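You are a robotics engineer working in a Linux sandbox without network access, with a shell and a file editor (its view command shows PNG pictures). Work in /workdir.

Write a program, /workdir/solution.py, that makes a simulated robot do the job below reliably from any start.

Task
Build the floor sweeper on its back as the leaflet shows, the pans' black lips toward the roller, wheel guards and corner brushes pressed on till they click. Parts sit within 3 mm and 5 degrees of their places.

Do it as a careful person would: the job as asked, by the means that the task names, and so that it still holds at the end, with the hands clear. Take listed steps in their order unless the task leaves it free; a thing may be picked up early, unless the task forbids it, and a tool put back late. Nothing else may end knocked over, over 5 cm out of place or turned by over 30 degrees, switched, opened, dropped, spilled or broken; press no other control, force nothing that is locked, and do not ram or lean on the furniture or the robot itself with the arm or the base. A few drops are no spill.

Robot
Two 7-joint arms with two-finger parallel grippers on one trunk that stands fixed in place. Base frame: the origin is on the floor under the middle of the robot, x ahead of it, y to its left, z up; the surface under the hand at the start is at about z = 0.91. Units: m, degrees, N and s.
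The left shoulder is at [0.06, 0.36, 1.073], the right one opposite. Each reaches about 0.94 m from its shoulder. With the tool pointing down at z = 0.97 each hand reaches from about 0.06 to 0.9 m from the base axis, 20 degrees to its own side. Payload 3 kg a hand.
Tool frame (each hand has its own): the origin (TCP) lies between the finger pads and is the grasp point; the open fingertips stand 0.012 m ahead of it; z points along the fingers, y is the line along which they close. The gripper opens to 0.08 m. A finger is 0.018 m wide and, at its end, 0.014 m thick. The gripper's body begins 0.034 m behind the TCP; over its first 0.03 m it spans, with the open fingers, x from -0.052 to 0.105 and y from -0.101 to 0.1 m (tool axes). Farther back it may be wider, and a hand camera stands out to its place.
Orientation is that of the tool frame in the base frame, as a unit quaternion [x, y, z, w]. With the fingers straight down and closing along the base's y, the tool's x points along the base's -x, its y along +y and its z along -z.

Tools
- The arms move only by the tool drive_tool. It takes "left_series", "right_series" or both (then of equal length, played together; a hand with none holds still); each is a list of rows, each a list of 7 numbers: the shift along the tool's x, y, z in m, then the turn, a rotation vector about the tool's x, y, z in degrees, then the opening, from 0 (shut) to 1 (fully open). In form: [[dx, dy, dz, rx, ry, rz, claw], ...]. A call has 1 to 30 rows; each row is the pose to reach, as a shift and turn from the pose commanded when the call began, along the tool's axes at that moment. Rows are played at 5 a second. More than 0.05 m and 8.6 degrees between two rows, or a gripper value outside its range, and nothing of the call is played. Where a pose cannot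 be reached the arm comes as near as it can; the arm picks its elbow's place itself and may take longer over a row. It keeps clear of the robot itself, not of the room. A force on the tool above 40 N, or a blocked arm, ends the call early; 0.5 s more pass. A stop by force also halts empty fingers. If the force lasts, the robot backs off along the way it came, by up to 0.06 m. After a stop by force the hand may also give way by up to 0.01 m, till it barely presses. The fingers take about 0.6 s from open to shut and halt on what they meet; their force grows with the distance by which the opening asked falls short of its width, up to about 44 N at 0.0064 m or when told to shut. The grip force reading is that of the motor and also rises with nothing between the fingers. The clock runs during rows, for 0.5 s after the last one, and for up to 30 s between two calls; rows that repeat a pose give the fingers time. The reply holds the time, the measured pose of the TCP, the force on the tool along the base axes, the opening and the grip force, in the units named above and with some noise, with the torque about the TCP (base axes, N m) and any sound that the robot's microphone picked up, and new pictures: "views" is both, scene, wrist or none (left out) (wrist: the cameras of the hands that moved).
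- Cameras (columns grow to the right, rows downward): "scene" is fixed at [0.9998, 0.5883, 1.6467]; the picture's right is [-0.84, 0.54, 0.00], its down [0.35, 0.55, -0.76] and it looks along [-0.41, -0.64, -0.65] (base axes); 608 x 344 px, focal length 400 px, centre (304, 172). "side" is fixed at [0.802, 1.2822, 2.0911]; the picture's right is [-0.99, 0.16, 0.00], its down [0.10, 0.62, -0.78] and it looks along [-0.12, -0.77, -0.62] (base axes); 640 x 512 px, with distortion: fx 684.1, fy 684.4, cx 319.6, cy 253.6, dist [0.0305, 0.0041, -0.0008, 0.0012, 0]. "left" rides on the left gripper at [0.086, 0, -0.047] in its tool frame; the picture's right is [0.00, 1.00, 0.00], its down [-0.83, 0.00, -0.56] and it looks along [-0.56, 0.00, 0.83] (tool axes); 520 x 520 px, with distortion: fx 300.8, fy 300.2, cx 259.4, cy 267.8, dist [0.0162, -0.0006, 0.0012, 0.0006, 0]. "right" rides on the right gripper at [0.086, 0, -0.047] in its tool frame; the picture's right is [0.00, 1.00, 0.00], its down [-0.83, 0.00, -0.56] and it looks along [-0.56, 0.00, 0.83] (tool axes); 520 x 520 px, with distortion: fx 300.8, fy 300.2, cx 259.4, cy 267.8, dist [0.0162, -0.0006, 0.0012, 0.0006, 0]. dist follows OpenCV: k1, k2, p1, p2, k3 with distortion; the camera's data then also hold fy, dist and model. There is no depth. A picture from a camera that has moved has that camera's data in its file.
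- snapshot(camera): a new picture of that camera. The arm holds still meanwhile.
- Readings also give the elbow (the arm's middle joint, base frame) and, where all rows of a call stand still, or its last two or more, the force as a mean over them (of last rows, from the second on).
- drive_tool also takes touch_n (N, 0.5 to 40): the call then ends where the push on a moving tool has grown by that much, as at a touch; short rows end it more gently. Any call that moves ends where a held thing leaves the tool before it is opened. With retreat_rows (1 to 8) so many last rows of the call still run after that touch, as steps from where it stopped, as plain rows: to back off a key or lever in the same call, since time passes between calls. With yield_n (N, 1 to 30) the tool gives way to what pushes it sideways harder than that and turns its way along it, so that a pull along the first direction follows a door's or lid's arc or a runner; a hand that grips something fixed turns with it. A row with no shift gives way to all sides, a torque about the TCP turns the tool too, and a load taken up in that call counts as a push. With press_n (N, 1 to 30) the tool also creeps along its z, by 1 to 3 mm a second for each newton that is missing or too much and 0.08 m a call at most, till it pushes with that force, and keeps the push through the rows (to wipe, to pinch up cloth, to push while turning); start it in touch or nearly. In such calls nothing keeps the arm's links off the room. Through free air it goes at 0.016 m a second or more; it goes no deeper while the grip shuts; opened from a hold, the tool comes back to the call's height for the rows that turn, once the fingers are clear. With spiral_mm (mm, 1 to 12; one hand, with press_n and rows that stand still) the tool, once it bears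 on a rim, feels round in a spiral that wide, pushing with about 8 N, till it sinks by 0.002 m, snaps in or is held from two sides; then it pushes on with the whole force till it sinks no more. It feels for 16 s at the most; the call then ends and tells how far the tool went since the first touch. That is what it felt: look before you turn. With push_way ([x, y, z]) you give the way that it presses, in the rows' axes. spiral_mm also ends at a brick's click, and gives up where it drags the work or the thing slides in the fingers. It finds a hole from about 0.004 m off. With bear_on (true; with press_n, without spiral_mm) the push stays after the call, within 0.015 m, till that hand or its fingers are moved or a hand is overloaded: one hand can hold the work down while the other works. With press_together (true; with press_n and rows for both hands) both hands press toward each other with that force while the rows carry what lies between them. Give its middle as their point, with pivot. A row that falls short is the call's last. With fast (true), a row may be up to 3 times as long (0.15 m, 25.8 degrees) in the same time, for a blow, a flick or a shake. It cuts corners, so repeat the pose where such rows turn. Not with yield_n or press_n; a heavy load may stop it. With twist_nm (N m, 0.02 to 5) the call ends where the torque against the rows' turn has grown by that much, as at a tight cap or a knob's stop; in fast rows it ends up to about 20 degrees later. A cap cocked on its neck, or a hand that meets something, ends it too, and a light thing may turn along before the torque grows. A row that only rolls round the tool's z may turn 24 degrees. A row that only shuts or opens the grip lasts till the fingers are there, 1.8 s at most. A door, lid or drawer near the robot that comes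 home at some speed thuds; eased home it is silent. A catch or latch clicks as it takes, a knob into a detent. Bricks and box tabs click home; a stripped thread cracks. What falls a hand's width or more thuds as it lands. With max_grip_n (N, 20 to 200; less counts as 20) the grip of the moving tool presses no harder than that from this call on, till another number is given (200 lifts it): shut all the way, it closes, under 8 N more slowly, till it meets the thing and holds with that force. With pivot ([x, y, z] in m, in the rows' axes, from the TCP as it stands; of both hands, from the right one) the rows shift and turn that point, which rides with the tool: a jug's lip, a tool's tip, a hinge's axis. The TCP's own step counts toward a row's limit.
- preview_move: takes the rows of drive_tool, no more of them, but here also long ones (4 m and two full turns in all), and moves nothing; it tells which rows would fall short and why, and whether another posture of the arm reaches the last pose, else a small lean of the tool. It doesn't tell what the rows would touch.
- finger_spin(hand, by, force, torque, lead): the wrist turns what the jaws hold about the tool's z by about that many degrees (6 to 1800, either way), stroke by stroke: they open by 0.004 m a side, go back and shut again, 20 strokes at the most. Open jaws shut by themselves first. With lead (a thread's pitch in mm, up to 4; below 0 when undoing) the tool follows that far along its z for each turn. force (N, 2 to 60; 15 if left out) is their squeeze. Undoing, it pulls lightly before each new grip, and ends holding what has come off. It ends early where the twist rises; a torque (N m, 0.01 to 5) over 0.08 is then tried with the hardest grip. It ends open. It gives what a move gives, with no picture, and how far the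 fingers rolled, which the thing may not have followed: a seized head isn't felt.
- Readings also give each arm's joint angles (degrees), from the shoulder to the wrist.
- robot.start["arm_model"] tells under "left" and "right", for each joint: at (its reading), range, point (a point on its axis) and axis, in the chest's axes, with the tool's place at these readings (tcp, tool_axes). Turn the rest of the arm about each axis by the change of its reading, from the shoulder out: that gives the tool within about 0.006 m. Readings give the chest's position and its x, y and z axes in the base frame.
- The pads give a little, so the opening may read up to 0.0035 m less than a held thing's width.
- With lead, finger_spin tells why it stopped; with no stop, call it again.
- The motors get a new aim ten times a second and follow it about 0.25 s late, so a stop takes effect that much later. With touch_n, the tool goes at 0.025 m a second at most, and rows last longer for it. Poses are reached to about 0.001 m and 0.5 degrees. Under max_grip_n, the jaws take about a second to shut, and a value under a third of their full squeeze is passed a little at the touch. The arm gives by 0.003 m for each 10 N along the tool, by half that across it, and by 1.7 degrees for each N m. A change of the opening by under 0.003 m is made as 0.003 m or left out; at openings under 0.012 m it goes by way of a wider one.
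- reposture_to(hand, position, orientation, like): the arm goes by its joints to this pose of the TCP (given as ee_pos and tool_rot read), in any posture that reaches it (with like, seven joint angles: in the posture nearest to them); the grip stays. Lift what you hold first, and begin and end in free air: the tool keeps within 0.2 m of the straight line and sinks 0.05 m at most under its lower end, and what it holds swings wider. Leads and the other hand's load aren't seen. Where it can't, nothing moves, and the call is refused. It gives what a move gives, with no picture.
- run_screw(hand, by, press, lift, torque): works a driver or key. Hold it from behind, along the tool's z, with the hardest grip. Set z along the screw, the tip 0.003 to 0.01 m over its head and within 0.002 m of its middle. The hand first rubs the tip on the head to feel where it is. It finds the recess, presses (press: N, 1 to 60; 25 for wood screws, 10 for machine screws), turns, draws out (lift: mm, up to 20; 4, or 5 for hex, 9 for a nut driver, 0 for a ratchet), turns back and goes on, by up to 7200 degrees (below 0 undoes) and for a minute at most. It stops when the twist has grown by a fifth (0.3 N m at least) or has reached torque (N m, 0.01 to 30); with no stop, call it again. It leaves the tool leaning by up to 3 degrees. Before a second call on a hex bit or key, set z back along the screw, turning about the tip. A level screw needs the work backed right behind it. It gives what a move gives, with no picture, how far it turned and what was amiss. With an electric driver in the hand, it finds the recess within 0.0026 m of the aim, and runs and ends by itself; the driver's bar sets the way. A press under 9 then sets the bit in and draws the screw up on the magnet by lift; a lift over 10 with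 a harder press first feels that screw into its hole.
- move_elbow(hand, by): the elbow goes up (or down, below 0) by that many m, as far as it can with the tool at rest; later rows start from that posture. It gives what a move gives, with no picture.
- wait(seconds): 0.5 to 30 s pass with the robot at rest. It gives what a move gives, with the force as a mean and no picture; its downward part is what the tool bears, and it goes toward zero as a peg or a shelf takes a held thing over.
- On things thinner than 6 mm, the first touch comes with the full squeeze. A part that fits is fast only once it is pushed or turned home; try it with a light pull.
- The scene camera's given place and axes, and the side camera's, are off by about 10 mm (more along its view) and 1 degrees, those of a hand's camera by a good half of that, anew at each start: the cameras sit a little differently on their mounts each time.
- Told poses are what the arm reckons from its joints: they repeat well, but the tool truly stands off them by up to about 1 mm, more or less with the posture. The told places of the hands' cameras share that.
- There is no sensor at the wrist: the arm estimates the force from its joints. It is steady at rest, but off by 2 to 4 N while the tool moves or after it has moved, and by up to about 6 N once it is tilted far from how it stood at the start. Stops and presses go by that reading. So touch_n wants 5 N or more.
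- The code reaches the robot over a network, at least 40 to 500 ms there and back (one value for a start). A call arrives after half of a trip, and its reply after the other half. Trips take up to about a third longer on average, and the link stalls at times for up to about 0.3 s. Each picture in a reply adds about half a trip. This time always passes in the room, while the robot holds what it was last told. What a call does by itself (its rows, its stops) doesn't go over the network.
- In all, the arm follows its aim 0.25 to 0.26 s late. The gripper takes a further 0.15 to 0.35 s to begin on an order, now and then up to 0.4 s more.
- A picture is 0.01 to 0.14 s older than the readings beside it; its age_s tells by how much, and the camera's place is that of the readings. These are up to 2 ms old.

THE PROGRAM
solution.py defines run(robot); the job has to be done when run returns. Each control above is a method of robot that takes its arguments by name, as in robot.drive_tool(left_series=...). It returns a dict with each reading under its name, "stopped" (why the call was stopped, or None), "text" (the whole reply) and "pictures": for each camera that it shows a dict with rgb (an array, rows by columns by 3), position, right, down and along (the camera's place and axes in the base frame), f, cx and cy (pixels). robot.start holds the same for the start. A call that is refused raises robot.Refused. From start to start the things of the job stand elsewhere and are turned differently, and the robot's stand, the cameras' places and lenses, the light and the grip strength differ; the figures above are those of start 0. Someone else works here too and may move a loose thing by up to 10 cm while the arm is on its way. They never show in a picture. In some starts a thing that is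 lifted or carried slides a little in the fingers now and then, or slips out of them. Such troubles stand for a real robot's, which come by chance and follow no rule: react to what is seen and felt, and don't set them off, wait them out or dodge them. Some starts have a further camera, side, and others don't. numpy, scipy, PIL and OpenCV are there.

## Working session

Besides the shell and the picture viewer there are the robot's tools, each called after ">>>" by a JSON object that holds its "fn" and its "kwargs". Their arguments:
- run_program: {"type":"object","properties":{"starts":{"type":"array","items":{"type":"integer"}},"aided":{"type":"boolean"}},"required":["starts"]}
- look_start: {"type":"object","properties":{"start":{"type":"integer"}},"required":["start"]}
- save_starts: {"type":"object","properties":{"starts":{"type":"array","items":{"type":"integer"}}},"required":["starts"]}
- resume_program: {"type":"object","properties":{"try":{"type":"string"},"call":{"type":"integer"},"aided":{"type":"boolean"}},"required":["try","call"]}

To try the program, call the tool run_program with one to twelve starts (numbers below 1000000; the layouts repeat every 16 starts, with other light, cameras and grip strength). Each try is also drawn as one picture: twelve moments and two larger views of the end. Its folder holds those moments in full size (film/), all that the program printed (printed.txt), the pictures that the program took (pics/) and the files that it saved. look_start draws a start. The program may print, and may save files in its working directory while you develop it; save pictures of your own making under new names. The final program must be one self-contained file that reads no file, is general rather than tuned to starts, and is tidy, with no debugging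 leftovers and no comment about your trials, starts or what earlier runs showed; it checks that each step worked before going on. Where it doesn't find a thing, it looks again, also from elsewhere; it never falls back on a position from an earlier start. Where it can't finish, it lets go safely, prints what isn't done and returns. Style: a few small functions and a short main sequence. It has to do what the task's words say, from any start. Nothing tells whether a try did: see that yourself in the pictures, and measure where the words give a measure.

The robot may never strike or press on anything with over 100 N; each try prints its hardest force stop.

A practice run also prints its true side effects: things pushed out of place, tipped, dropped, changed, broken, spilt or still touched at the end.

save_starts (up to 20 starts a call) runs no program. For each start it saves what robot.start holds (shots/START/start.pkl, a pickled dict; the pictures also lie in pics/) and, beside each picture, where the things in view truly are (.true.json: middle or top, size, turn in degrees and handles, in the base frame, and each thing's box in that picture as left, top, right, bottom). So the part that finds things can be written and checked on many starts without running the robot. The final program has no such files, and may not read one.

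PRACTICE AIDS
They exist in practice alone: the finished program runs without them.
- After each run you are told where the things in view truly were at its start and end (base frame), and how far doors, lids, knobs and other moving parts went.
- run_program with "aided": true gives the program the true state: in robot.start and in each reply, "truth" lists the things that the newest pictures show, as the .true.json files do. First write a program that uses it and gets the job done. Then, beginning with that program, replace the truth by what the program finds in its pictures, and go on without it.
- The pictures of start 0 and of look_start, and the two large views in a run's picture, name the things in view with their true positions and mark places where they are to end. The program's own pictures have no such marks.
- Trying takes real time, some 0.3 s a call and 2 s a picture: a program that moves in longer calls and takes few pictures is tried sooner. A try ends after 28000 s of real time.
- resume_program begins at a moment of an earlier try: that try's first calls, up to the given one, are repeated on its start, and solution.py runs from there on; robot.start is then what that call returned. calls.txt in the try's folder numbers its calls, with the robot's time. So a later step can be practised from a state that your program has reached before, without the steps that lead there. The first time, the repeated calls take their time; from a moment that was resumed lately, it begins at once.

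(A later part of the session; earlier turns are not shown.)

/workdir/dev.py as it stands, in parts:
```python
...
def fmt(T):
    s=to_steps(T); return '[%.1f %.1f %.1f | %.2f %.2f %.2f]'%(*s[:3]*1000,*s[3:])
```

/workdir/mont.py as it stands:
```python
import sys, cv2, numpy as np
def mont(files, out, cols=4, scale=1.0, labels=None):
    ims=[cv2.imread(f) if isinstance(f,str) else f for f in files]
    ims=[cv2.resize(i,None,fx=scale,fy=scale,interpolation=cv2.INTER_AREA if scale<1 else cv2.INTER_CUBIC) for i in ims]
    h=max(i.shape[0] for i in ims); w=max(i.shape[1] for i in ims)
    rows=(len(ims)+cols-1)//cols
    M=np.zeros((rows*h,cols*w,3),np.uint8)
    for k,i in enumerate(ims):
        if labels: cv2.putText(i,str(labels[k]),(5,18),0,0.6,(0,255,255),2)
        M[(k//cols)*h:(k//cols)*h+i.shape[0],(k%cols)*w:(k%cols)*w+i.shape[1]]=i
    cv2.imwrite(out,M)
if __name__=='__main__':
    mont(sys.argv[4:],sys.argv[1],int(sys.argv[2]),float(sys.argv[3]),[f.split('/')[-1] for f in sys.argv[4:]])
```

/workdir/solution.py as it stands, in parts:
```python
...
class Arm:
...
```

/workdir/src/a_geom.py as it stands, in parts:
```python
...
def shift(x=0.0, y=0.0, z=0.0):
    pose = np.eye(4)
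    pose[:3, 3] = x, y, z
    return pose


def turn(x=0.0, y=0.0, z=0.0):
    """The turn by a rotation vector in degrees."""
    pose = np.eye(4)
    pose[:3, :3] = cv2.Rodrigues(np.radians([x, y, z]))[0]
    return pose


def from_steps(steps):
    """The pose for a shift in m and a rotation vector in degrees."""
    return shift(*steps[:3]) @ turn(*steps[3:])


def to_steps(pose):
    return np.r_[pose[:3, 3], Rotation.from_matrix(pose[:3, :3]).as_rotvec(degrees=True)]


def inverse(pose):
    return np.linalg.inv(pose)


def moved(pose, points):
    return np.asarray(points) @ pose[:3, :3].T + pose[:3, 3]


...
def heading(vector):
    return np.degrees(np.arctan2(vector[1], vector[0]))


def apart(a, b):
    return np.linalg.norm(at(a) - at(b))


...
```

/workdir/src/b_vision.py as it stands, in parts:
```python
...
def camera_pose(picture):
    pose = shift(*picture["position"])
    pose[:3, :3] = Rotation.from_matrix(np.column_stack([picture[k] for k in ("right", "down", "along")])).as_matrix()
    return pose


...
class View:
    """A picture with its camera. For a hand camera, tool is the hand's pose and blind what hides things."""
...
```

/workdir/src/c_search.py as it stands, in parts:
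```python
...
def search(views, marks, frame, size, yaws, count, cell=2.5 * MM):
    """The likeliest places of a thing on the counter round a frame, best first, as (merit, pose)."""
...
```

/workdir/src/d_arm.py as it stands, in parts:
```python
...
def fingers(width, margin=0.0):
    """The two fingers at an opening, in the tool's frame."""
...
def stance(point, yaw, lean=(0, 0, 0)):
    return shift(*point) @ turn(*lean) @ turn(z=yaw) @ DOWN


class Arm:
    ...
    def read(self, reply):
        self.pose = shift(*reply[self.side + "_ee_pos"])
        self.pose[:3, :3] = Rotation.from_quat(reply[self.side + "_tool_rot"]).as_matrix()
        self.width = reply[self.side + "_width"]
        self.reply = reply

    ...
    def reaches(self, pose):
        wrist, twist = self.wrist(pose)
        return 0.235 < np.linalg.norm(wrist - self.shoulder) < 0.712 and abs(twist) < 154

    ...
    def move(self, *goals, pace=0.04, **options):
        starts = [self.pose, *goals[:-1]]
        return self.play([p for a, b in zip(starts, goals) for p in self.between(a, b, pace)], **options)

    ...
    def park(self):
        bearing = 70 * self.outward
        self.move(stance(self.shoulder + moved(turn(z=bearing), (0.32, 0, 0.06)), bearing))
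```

View /workdir/v/a.png

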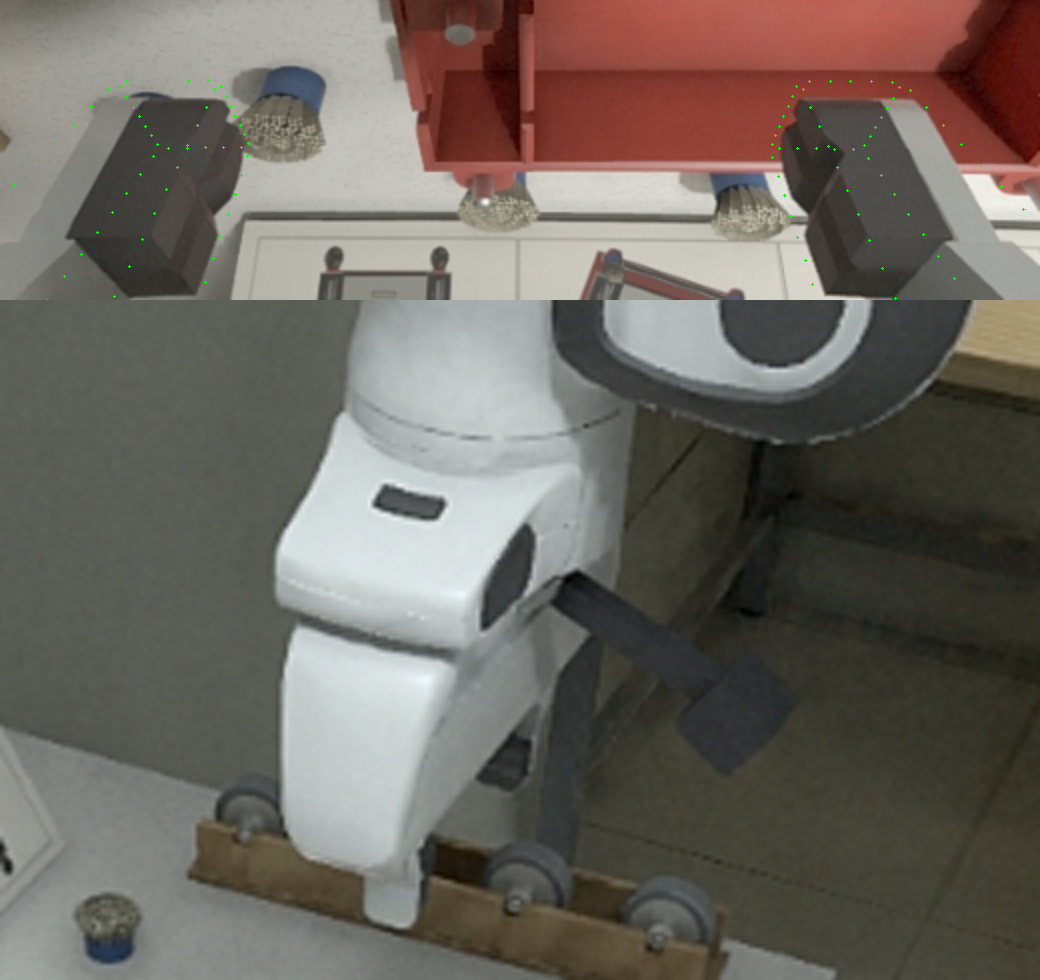

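```bash
cd /workdir; cat > build.sh <<'E'
#!/bin/bash
# build.sh [extra files]: joins the modules into solution.py
cd /workdir; cat src/[a-y]_*.py "$@" > solution.py; python3 -m py_compile solution.py; wc -l solution.py
E
chmod +x build.sh; mkdir -p x; cat > x/survey.py <<'E'

import pickle
def viewpoint(target, yaw, pitch, height):
    pose = stance((0, 0, 0), yaw) @ turn(y=-pitch)
    eye, sight = moved(pose, (0.086, 0, -0.047)), pose[:3, :3] @ (-0.45, 0, 0.89)
    return shift(*(target - eye - sight * (COUNTER_Z + height + eye[2] - target[2]) / sight[2] * -1)) @ pose

def run(robot):
    arms = [Arm(robot, s) for s in ("left", "right")]
    log = []
    snap = robot.snapshot
    def look(arm, tag):
        pic = snap(camera=arm.side)["pictures"][arm.side]
        log.append(dict(side=arm.side, tag=tag, pic=pic, told=arm.told_mount, width=arm.width))
        return View(pic, camera_pose(pic))
    p = robot.start["pictures"]["scene"]
    H = search([View(p, camera_pose(p))], MARKS["housing"], shift(0.55, 0, COUNTER_Z), (0.6, 0.9), np.arange(0, 180, 5), 1, 8 * MM)[0][1]
    if H[:2, 1] @ at(H)[:2] < 0: H = H @ turn(z=180)
    def go(arm, T):
        s = arm.move(T)
        e = to_steps(inverse(T) @ arm.pose)
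        print(arm.side, (e[:3] * 1000).round(1), e[3:].round(2), s, file=open("moves.txt", "a"))
        if s or apart(T, arm.pose) > 0.003: print("MOVE", arm.side, s, e.round(3))
    for arm in arms:
        go(arm, stance((*at(arm.pose)[:2], 1.09), 0))
    arms[1].park()
    for arm in arms:
        inward = heading(H[:3, 1])
        first = True
        for yaw, pitch in ((0, -15), (0, 15), (-60, -10), (-110, -10), (30, 10), (70, -25), (110, -10), (150, -10)):
            T = viewpoint(moved(H, (0, 0, 0.03)), inward + yaw, pitch, 0.175)
            if arm.reaches(T) and moved(inverse(H), at(T))[1] < 0.1:
                go(arm, T); v = look(arm, "cal")
                if first:
                    H = search([v], MARKS["housing"], H, (0.25, 0.25), np.arange(-12, 13, 3), 1, 4 * MM)[0][1]; first = False
        for u, v in ((-0.25, -0.15), (-0.25, -0.03), (-0.22, 0.08), (-0.03, 0.1), (0.0, -0.15), (0.22, -0.13), (0.16, 0.1), (0.34, 0.12), (0.35, -0.03)):
            P = moved(H, (u, v, 0.17))
            if min(arms, key=lambda a: np.linalg.norm(a.shoulder - P)) is arm or (arm is arms[0] and np.linalg.norm(arms[1].shoulder - at(H)) > 0.85):
                for pitch in (-10, 0, 10, 20, 30):
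                    T = stance(P, heading(P - arm.shoulder)) @ turn(y=-pitch)
                    if arm.reaches(T):
                        go(arm, T); look(arm, "survey"); break
        arm.park()
    pickle.dump(dict(log=log, H=H), open("log.pkl", "wb"))
    print([(l["side"][0], l["tag"][0]) for l in log])
E
./build.sh x/survey.py; python3 - <<'E'
exec(open('/workdir/solution.py').read())
T=viewpoint(np.array([0.5,0,0.94]),0,15,0.175); print(T.round(3))
E
```

```text
567 solution.py
[[-0.966  0.     0.259  0.445]
 [ 0.     1.     0.     0.   ]
 [-0.259  0.    -0.966  1.085]
 [ 0.     0.     0.     1.   ]]
```

>>> {"fn": "run_program", "kwargs": {"starts": [0,5,4,7]}}

```text
start 0: the program ran to its end; ended at 78 s after 45 calls; force stops 0; side effects: none; picture: runs/006_start0/film.png
truly, at the start (base frame, m): red sweeper housing middle [0.655, -0.087, 0.934], turned -135.0 degrees; yellow comb middle [0.878, 0.051, 0.914], turned -135.0 degrees; brush roller middle [0.926, 0.001, 0.94], turned -125.0 degrees; grey dust pan middle [0.748, 0.162, 0.934], turned -132.0 degrees; grey dust pan middle [0.851, 0.102, 0.934], turned -134.0 degrees; sweeper wheel middle [0.317, -0.248, 0.942], turned -135.0 degrees; sweeper wheel middle [0.37, -0.302, 0.942], turned -135.0 degrees; sweeper wheel middle [0.424, -0.356, 0.942], turned -135.0 degrees; sweeper wheel middle [0.477, -0.41, 0.942], turned -135.0 degrees; black wheel guard middle [0.49, -0.173, 0.917], turned -136.0 degrees; black wheel guard middle [0.434, -0.24, 0.917], turned -139.0 degrees; corner brush middle [0.827, -0.151, 0.922], turned 18.0 degrees; corner brush middle [0.694, -0.296, 0.922], turned 76.0 degrees; corner brush middle [0.594, -0.341, 0.922], turned 177.0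 degrees; corner brush middle [0.591, -0.504, 0.922], turned 22.0 degrees; wheel rack middle [0.397, -0.329, 0.928], turned -135.0 degrees
truly, at the end (base frame, m): red sweeper housing middle [0.655, -0.087, 0.934], turned -135.0 degrees; yellow comb middle [0.878, 0.051, 0.914], turned -135.0 degrees; brush roller middle [0.926, 0.001, 0.94], turned -125.0 degrees; grey dust pan middle [0.748, 0.162, 0.934], turned -132.0 degrees; grey dust pan middle [0.851, 0.102, 0.934], turned -134.0 degrees; sweeper wheel middle [0.317, -0.248, 0.942], turned -135.0 degrees; sweeper wheel middle [0.37, -0.302, 0.942], turned -135.0 degrees; sweeper wheel middle [0.424, -0.356, 0.942], turned -135.0 degrees; sweeper wheel middle [0.477, -0.41, 0.942], turned -135.0 degrees; black wheel guard middle [0.49, -0.173, 0.917], turned -136.0 degrees; black wheel guard middle [0.434, -0.24, 0.917], turned -139.0 degrees; corner brush middle [0.827, -0.151, 0.922], turned 18.0 degrees; corner brush middle [0.694, -0.296, 0.922], turned 76.0 degrees; corner brush middle [0.594, -0.341, 0.922], turned 177.0 degrees; corner brush middle [0.591, -0.504, 0.922], turned 22.0 degrees
truly, parts that move: top sink unit drawer slides from 0 (shut) to 475 (open) mm: 0 at the start, 0 to 0 on the way, 0 at the end
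MOVE right None [ 0.003  0.     0.003  0.349  0.168 -0.257]
[('l', 'c'), ('l', 'c'), ('l', 'c'), ('l', 'c'), ('l', 'c'), ('l', 's'), ('l', 's'), ('l', 's'), ('r', 'c'), ('r', 'c'), ('r', 'c'), ('r', 'c'), ('r', 'c'), ('r', 'c'), ('r', 's'), ('r', 's'), ('r', 's'), ('r', 's'), ('r', 's')]

start 5: the program ran to its end; ended at 109 s after 51 calls; force stops 0; side effects: none; picture: runs/006_start5/film.png
truly, at the start (base frame, m): red sweeper housing middle [0.581, -0.003, 0.934], turned -140.0 degrees; yellow comb middle [0.906, 0.006, 0.914], turned -126.0 degrees; brush roller middle [0.857, 0.073, 0.94], turned -135.0 degrees; grey dust pan middle [0.689, 0.237, 0.934], turned -134.0 degrees; grey dust pan middle [0.805, 0.136, 0.934], turned -131.0 degrees; sweeper wheel middle [0.271, -0.205, 0.942], turned -132.0 degrees; sweeper wheel middle [0.328, -0.256, 0.942], turned -132.0 degrees; sweeper wheel middle [0.385, -0.306, 0.942], turned -132.0 degrees; sweeper wheel middle [0.441, -0.357, 0.942], turned -132.0 degrees; black wheel guard middle [0.429, -0.112, 0.917], turned -129.0 degrees; black wheel guard middle [0.354, -0.157, 0.917], turned -140.0 degrees; corner brush middle [0.526, -0.206, 0.922], turned 43.0 degrees; corner brush middle [0.468, -0.255, 0.922], turned 38.0 degrees; corner brush middle [0.674, -0.163, 0.922], turned 112.0 degrees; corner brush middle [0.565, -0.255, 0.922], turned 53.0 degrees; sweeper leaflet middle [0.722, -0.325, 1.043], turned -137.0 degrees
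truly, at the end (base frame, m): red sweeper housing middle [0.581, -0.003, 0.934], turned -140.0 degrees; yellow comb middle [0.906, 0.006, 0.914], turned -126.0 degrees; brush roller middle [0.857, 0.073, 0.94], turned -135.0 degrees; grey dust pan middle [0.689, 0.237, 0.934], turned -134.0 degrees; grey dust pan middle [0.805, 0.136, 0.934], turned -131.0 degrees; sweeper wheel middle [0.271, -0.205, 0.942], turned -132.0 degrees; sweeper wheel middle [0.328, -0.256, 0.942], turned -132.0 degrees; sweeper wheel middle [0.385, -0.306, 0.942], turned -132.0 degrees; sweeper wheel middle [0.441, -0.357, 0.942], turned -132.0 degrees; black wheel guard middle [0.429, -0.112, 0.917], turned -129.0 degrees; black wheel guard middle [0.354, -0.157, 0.917], turned -140.0 degrees; corner brush middle [0.526, -0.206, 0.922], turned 43.0 degrees; corner brush middle [0.468, -0.255, 0.922], turned 38.0 degrees; corner brush middle [0.674, -0.163, 0.922], turned 112.0 degrees; corner brush middle [0.565, -0.255, 0.922], turned 53.0 degrees
truly, parts that move: top sink unit drawer slides from 0 (shut) to 475 (open) mm: 0 at the start, 0 to 0 on the way, 0 at the end
[('l', 'c'), ('l', 'c'), ('l', 'c'), ('l', 'c'), ('l', 'c'), ('l', 'c'), ('l', 'c'), ('l', 's'), ('l', 's'), ('l', 's'), ('l', 's'), ('r', 'c'), ('r', 'c'), ('r', 'c'), ('r', 'c'), ('r', 'c'), ('r', 'c'), ('r', 's'), ('r', 's'), ('r', 's'), ('r', 's'), ('r', 's')]

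start 4: the program ran to its end; ended at 52 s after 37 calls; force stops 0; side effects: none; picture: runs/006_start4/film.png
truly, at the start (base frame, m): red sweeper housing middle [0.454, 0.468, 0.934], turned -92.0 degrees; yellow comb middle [0.576, 0.715, 0.914], turned -92.0 degrees; brush roller middle [0.645, 0.667, 0.94], turned -94.0 degrees; grey dust pan middle [0.353, 0.706, 0.934], turned -84.0 degrees; grey dust pan middle [0.459, 0.721, 0.934], turned -72.0 degrees; sweeper wheel middle [0.385, 0.129, 0.942], turned -92.0 degrees; sweeper wheel middle [0.461, 0.127, 0.942], turned -92.0 degrees; sweeper wheel middle [0.537, 0.124, 0.942], turned -92.0 degrees; sweeper wheel middle [0.613, 0.122, 0.942], turned -92.0 degrees; black wheel guard middle [0.436, 0.293, 0.917], turned -86.0 degrees; black wheel guard middle [0.415, 0.21, 0.917], turned -86.0 degrees; corner brush middle [0.567, 0.24, 0.922], turned 85.0 degrees; corner brush middle [0.633, 0.256, 0.922], turned 136.0 degrees; corner brush middle [0.662, 0.359, 0.922], turned 171.0 degrees; corner brush middle [0.647, 0.495, 0.922], turned -40.0 degrees; wheel rack middle [0.5, 0.125, 0.928], turned -92.0 degrees
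truly, at the end (base frame, m): red sweeper housing middle [0.454, 0.468, 0.934], turned -92.0 degrees; yellow comb middle [0.576, 0.715, 0.914], turned -92.0 degrees; brush roller middle [0.645, 0.667, 0.94], turned -94.0 degrees; grey dust pan middle [0.353, 0.706, 0.934], turned -84.0 degrees; grey dust pan middle [0.459, 0.721, 0.934], turned -72.0 degrees; sweeper wheel middle [0.385, 0.129, 0.942], turned -92.0 degrees; sweeper wheel middle [0.461, 0.127, 0.942], turned -92.0 degrees; sweeper wheel middle [0.537, 0.124, 0.942], turned -92.0 degrees; sweeper wheel middle [0.613, 0.122, 0.942], turned -92.0 degrees; black wheel guard middle [0.436, 0.293, 0.917], turned -86.0 degrees; black wheel guard middle [0.415, 0.21, 0.917], turned -86.0 degrees; corner brush middle [0.567, 0.24, 0.922], turned 85.0 degrees; corner brush middle [0.633, 0.256, 0.922], turned 136.0 degrees; corner brush middle [0.662, 0.359, 0.922], turned 171.0 degrees; corner brush middle [0.647, 0.495, 0.922], turned -40.0 degrees
truly, parts that move: top sink unit drawer slides from 0 (shut) to 475 (open) mm: 0 at the start, 0 to 0 on the way, 0 at the end
[('l', 'c'), ('l', 'c'), ('l', 'c'), ('l', 'c'), ('l', 'c'), ('l', 'c'), ('l', 'c'), ('l', 's'), ('l', 's'), ('l', 's'), ('l', 's'), ('l', 's'), ('l', 's'), ('l', 's'), ('l', 's'), ('l', 's')]

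start 7: the program ran to its end; ended at 87 s after 50 calls; force stops 0; side effects: none; picture: runs/006_start7/film.png
truly, at the start (base frame, m): red sweeper housing middle [0.615, 0.108, 0.934], turned -133.0 degrees; yellow comb middle [0.862, 0.23, 0.914], turned -131.0 degrees; brush roller middle [0.91, 0.162, 0.94], turned -124.0 degrees; grey dust pan middle [0.72, 0.341, 0.934], turned -133.0 degrees; grey dust pan middle [0.8, 0.282, 0.934], turned -128.0 degrees; sweeper wheel middle [0.314, -0.064, 0.942], turned -135.0 degrees; sweeper wheel middle [0.367, -0.118, 0.942], turned -135.0 degrees; sweeper wheel middle [0.42, -0.172, 0.942], turned -135.0 degrees; sweeper wheel middle [0.474, -0.226, 0.942], turned -135.0 degrees; black wheel guard middle [0.457, -0.006, 0.917], turned -135.0 degrees; black wheel guard middle [0.434, -0.084, 0.917], turned -135.0 degrees; corner brush middle [0.732, -0.03, 0.922], turned -69.0 degrees; corner brush middle [0.574, -0.204, 0.922], turned -147.0 degrees; corner brush middle [0.644, -0.123, 0.922], turned 67.0 degrees; corner brush middle [0.516, -0.315, 0.922], turned -25.0 degrees; wheel rack middle [0.394, -0.146, 0.928], turned -135.0 degrees
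truly, at the end (base frame, m): red sweeper housing middle [0.615, 0.108, 0.934], turned -133.0 degrees; yellow comb middle [0.862, 0.23, 0.914], turned -131.0 degrees; brush roller middle [0.91, 0.162, 0.94], turned -124.0 degrees; grey dust pan middle [0.72, 0.341, 0.934], turned -133.0 degrees; grey dust pan middle [0.8, 0.282, 0.934], turned -128.0 degrees; sweeper wheel middle [0.314, -0.064, 0.942], turned -135.0 degrees; sweeper wheel middle [0.367, -0.118, 0.942], turned -135.0 degrees; sweeper wheel middle [0.42, -0.172, 0.942], turned -135.0 degrees; sweeper wheel middle [0.474, -0.226, 0.942], turned -135.0 degrees; black wheel guard middle [0.457, -0.006, 0.917], turned -135.0 degrees; black wheel guard middle [0.434, -0.084, 0.917], turned -135.0 degrees; corner brush middle [0.732, -0.03, 0.922], turned -69.0 degrees; corner brush middle [0.574, -0.204, 0.922], turned -147.0 degrees; corner brush middle [0.644, -0.123, 0.922], turned 67.0 degrees; corner brush middle [0.516, -0.315, 0.922], turned -25.0 degrees
truly, parts that move: top sink unit drawer slides from 0 (shut) to 475 (open) mm: 0 at the start, 0 to 0 on the way, 0 at the end
[('l', 'c'), ('l', 'c'), ('l', 'c'), ('l', 'c'), ('l', 'c'), ('l', 'c'), ('l', 'c'), ('l', 's'), ('l', 's'), ('l', 's'), ('l', 's'), ('l', 's'), ('l', 's'), ('r', 'c'), ('r', 'c'), ('r', 'c'), ('r', 'c'), ('r', 'c'), ('r', 's'), ('r', 's'), ('r', 's')]
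```

```bash
cd /workdir; head -22 runs/006_start0/moves.txt; cat >> dev.py <<'E'
def truth(i):
    th={}
    for c in ('scene','side','left','right'):
        for f in glob.glob(f'/workdir/shots/{i%16}/pics/000_{c}.true.json'):
            for t in json.load(open(f))['things']: th[(t['name'],tuple(t['centre']))]=t
    o={}
    for t in th.values():
        k=t['name'].split()[-1]; o.setdefault(k,[]).append(shift(*t['centre'][:2],0.91)@turn(z=t['yaw']))
    return o
E
cat > cal.py <<'E'
from dev import *
def solve(tools,rels,mount,H,zs=1.0):
    pts=np.array([(a,b,0.04) for a in(-.1,.1) for b in (-.1,.1)])
    def res(x):
        M=mount@from_steps(x[:6]); Hh=H@from_steps(x[6:])
        return np.r_[np.concatenate([(moved(t@M@r,pts)-moved(Hh,pts)).ravel() for t,r in zip(tools,rels)])/0.001, x[8]/zs, x[:3]/0.01]
    r=least_squares(res,np.zeros(12),x_scale=[.001]*3+[.1]*3+[.001]*3+[.1]*3,loss='soft_l1'); return mount@from_steps(r.x[:6]),H@from_steps(r.x[6:]),r.fun[:-4].reshape(-1,12)
def calib(run,verbose=True,zs=0.0002):
    d=pickle.load(open(run+'/log.pkl','rb')); out={}
    for side in ('left','right'):
        L=[l for l in d['log'] if l['side']==side]
        if not L: continue
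        told=L[0]['told']; mount=told; H=d['H']; C=[l for l in L if l['tag']=='cal']
        def mk(l):
            tool=camera_pose(l['pic'])@inverse(told); return View(l['pic'],tool@mount,tool,[(fingers(l['width'],2 if mount is not told else 8),tool)])
        for it in range(2):
            tools=[];rels=[];sc=[]
            for l in C:
                v=mk(l)
                if it==0:
                    G=search([v],MARKS['housing'],H,(0.22,0.22),np.arange(-6,7,2),1,4*MM)[0][1]; f=fit(v,SHAPES['housing'],G,(10,10,10,1.5,1.5,3),windows=(20,14,10,6,3,2))
                else: f=fit(v,SHAPES['housing'],H,(3,3,3,1,1,1),windows=(4,3,2))
                sc.append(round(float(f.score),2)); tools.append(v.tool); rels.append(inverse(v.camera)@f.pose)
            H0=shift(*at(H)[:2],0.91)@turn(z=heading(H[:3,0]))
            if verbose and it: m2,H2,r=solve(tools,rels,told,H0); print('   free z',fmt(inverse(told)@m2),fmt(inverse(H0)@H2),'rms',np.sqrt((r**2).mean(1)).round(2))
            mount,H,r=solve(tools,rels,told,H0,zs)
            if verbose: print(run[-6:],side,it,sc,fmt(inverse(told)@mount),at(H).round(4),round(heading(H[:3,0]),2),np.sqrt((r**2).mean(1)).round(2))
        out[side]=dict(views=[mk(l) for l in L],H=H,mount=mount,tags=[l['tag'] for l in L])
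    return out
if __name__=='__main__':
    import sys
    for r in sys.argv[1:]:
        o=calib(r); pickle.dump({s:{k:v for k,v in d.items() if k!='views'} for s,d in o.items()},open(r+'/cal.pkl','wb'))
E
python3 cal.py runs/006_start*
```

```text
left [0.2 0.7 0.2] [0. 0. 0.] None
right [-0.3  0.1  0.4] [0. 0. 0.] None
left [-0.5 -0.6 -0.2] [ 0.03  0.06 -0.05] None
left [ 0.   0.4 -0.7] [-0.23 -0.31  0.32] None
left [ 0.2 -0.6  0.6] [ 0.45  0.21 -0.13] None
left [-0.2 -0.1  0.1] [ 0.06  0.04 -0.24] None
left [ 0.2  0.3 -0.1] [0.14 0.02 0.09] None
left [-0.4 -0.7  0.1] [-0.08  0.06  0.09] None
left [ 0.2  0.6 -0.8] [ 0.18  0.21 -0.04] None
left [-0.7 -0.2  2. ] [-0.26 -0.42  0.04] None
right [3.  0.2 3. ] [ 0.35  0.17 -0.26] None
right [-1.9 -0.4 -0.7] [-0.39  0.13  0.37] None
right [-0.8  0.2  0.1] [0.05 0.35 0.08] None
right [ 0.6 -0.1 -0.3] [ 0.38 -0.23 -0.16] None
right [-0.8  0.   0.3] [-0.14  0.1  -0.41] None
right [ 0.8  0.4 -0.8] [ 0.24 -0.07  0.1 ] None
right [-0.   0.4  1.7] [-0.18  0.44  0.34] None
right [ 0.2 -1.3  1.6] [ 0.34 -0.28 -0.27] None
right [-0.  -1.5 -0.5] [-0.21  0.11 -0.09] None
right [1.2 1.4 0.2] [-0.25 -0.34  0.16] None
right [-0.2 -0.6  0.4] [-0.01  0.23 -0.13] None
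start0 left 0 [0.56, 0.83, 0.73, 0.88, 0.8] [5.8 1.4 11.7 | 0.36 -2.10 3.63] [ 0.6563 -0.0875  0.9101] -139.27 [2.67 0.5  0.64 1.28 0.54]
   free z [-0.2 0.9 11.9 | 0.23 0.20 -0.63] [0.0 -0.1 0.2 | -0.27 0.10 4.81] rms [0.21 0.11 0.3  0.28 0.21]
start0 left 1 [0.76, 0.8, 0.75, 0.88, 0.83] [-0.2 0.9 12.0 | 0.23 0.20 -0.62] [ 0.6562 -0.0874  0.91  ] -134.47 [0.2  0.11 0.3  0.28 0.21]
start0 right 0 [0.9, 0.76, 0.84, 0.91, 0.36, 0.88] [-3.6 -1.6 -10.6 | -0.30 -0.16 -0.37] [ 0.655  -0.0873  0.91  ] -135.13 [0.57 0.37 0.66 0.56 7.57 0.95]
   free z [-4.7 -1.0 -11.5 | -0.21 0.03 -0.50] [0.1 -0.7 0.8 | -0.08 0.06 0.23] rms [0.3  0.43 0.39 0.51 0.7  0.74]
start0 right 1 [0.88, 0.75, 0.86, 0.91, 0.88, 0.88] [-4.7 -1.4 -10.9 | -0.21 0.03 -0.49] [ 0.6545 -0.0869  0.91  ] -134.91 [0.36 0.49 0.37 0.47 0.7  0.74]
start4 left 0 [0.38, 0.76, 0.87, 0.77, 0.89, 0.86, 0.82] [-0.1 1.3 -0.6 | -0.00 -0.13 -0.81] [0.4542 0.468  0.9099] -90.96 [7.73 0.71 0.43 0.43 0.68 0.47 0.46]
   free z [0.9 0.5 0.6 | -0.05 -0.46 -0.20] [0.0 -0.0 -1.6 | -0.26 -0.13 -0.64] rms [0.45 0.74 0.23 0.42 0.51 0.23 0.48]
start4 left 1 [0.85, 0.78, 0.83, 0.78, 0.89, 0.86, 0.83] [0.8 1.1 -0.7 | -0.05 -0.42 -0.28] [0.4541 0.468  0.9099] -91.52 [0.55 0.72 0.25 0.38 0.58 0.44 0.45]
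start5 left 0 [0.88, 0.75, 0.89, 0.8, 0.87, 0.87, 0.85] [2.5 -0.2 -0.7 | 0.24 0.60 -0.39] [ 0.5803 -0.0017  0.91  ] -139.38 [0.12 0.22 0.17 0.26 0.63 0.26 0.12]
   free z [2.4 -0.6 -0.3 | 0.20 0.63 -0.45] [-0.0 0.0 -0.5 | -0.09 -0.02 0.06] rms [0.14 0.2  0.2  0.19 0.62 0.25 0.14]
start5 left 1 [0.86, 0.75, 0.87, 0.82, 0.87, 0.85, 0.86] [2.4 -0.4 -0.7 | 0.20 0.62 -0.43] [ 0.5803 -0.0017  0.91  ] -139.34 [0.14 0.19 0.19 0.2  0.64 0.27 0.14]
start5 right 0 [0.36, 0.77, 0.86, 0.85, 0.33, 0.85] [-6.6 -0.3 -12.7 | -0.25 1.72 -2.97] [ 0.5825 -0.0026  0.9099] -137.47 [10.84  0.84  0.45  1.27  8.22  1.21]
   free z [-4.1 1.4 -12.6 | 0.24 0.74 -1.23] [-0.2 -1.0 -0.4 | 0.00 0.15 -1.89] rms [0.18 0.28 0.23 0.46 0.35 0.11]
start5 right 1 [0.85, 0.76, 0.85, 0.85, 0.85, 0.86] [-4.2 1.6 -12.9 | 0.24 0.76 -1.26] [ 0.582  -0.0017  0.91  ] -139.32 [0.22 0.29 0.21 0.47 0.33 0.1 ]
start7 left 0 [0.4, 0.77, 0.87, 0.82, 0.85, 0.85, 0.85] [0.7 3.5 -3.3 | 0.09 0.09 -0.46] [0.6152 0.1079 0.9099] -132.01 [9.22 0.22 0.54 0.41 0.68 0.35 0.51]
   free z [1.4 3.1 -2.5 | 0.05 -0.12 -0.23] [-0.0 -0.1 -0.9 | -0.14 0.05 -0.28] rms [0.27 0.42 0.41 0.32 0.41 0.39 0.45]
start7 left 1 [0.88, 0.77, 0.86, 0.84, 0.85, 0.85, 0.83] [1.5 3.5 -3.2 | 0.05 -0.13 -0.20] [0.6152 0.108  0.91  ] -132.32 [0.32 0.3  0.38 0.31 0.5  0.48 0.43]
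start7 right 0 [0.87, 0.86, 0.83, 0.86, 0.84] [8.3 1.2 5.6 | 0.02 0.32 0.09] [0.6159 0.1072 0.91  ] -132.33 [0.13 0.62 0.27 0.91 0.35]
   free z [8.1 0.9 6.3 | 0.05 0.36 0.03] [-0.0 0.1 -0.9 | -0.06 0.15 0.04] rms [0.17 0.58 0.14 0.85 0.27]
start7 right 1 [0.84, 0.86, 0.82, 0.87, 0.82] [8.2 1.3 5.6 | 0.05 0.31 0.11] [0.6159 0.1072 0.91  ] -132.37 [0.14 0.61 0.15 0.86 0.29]
```

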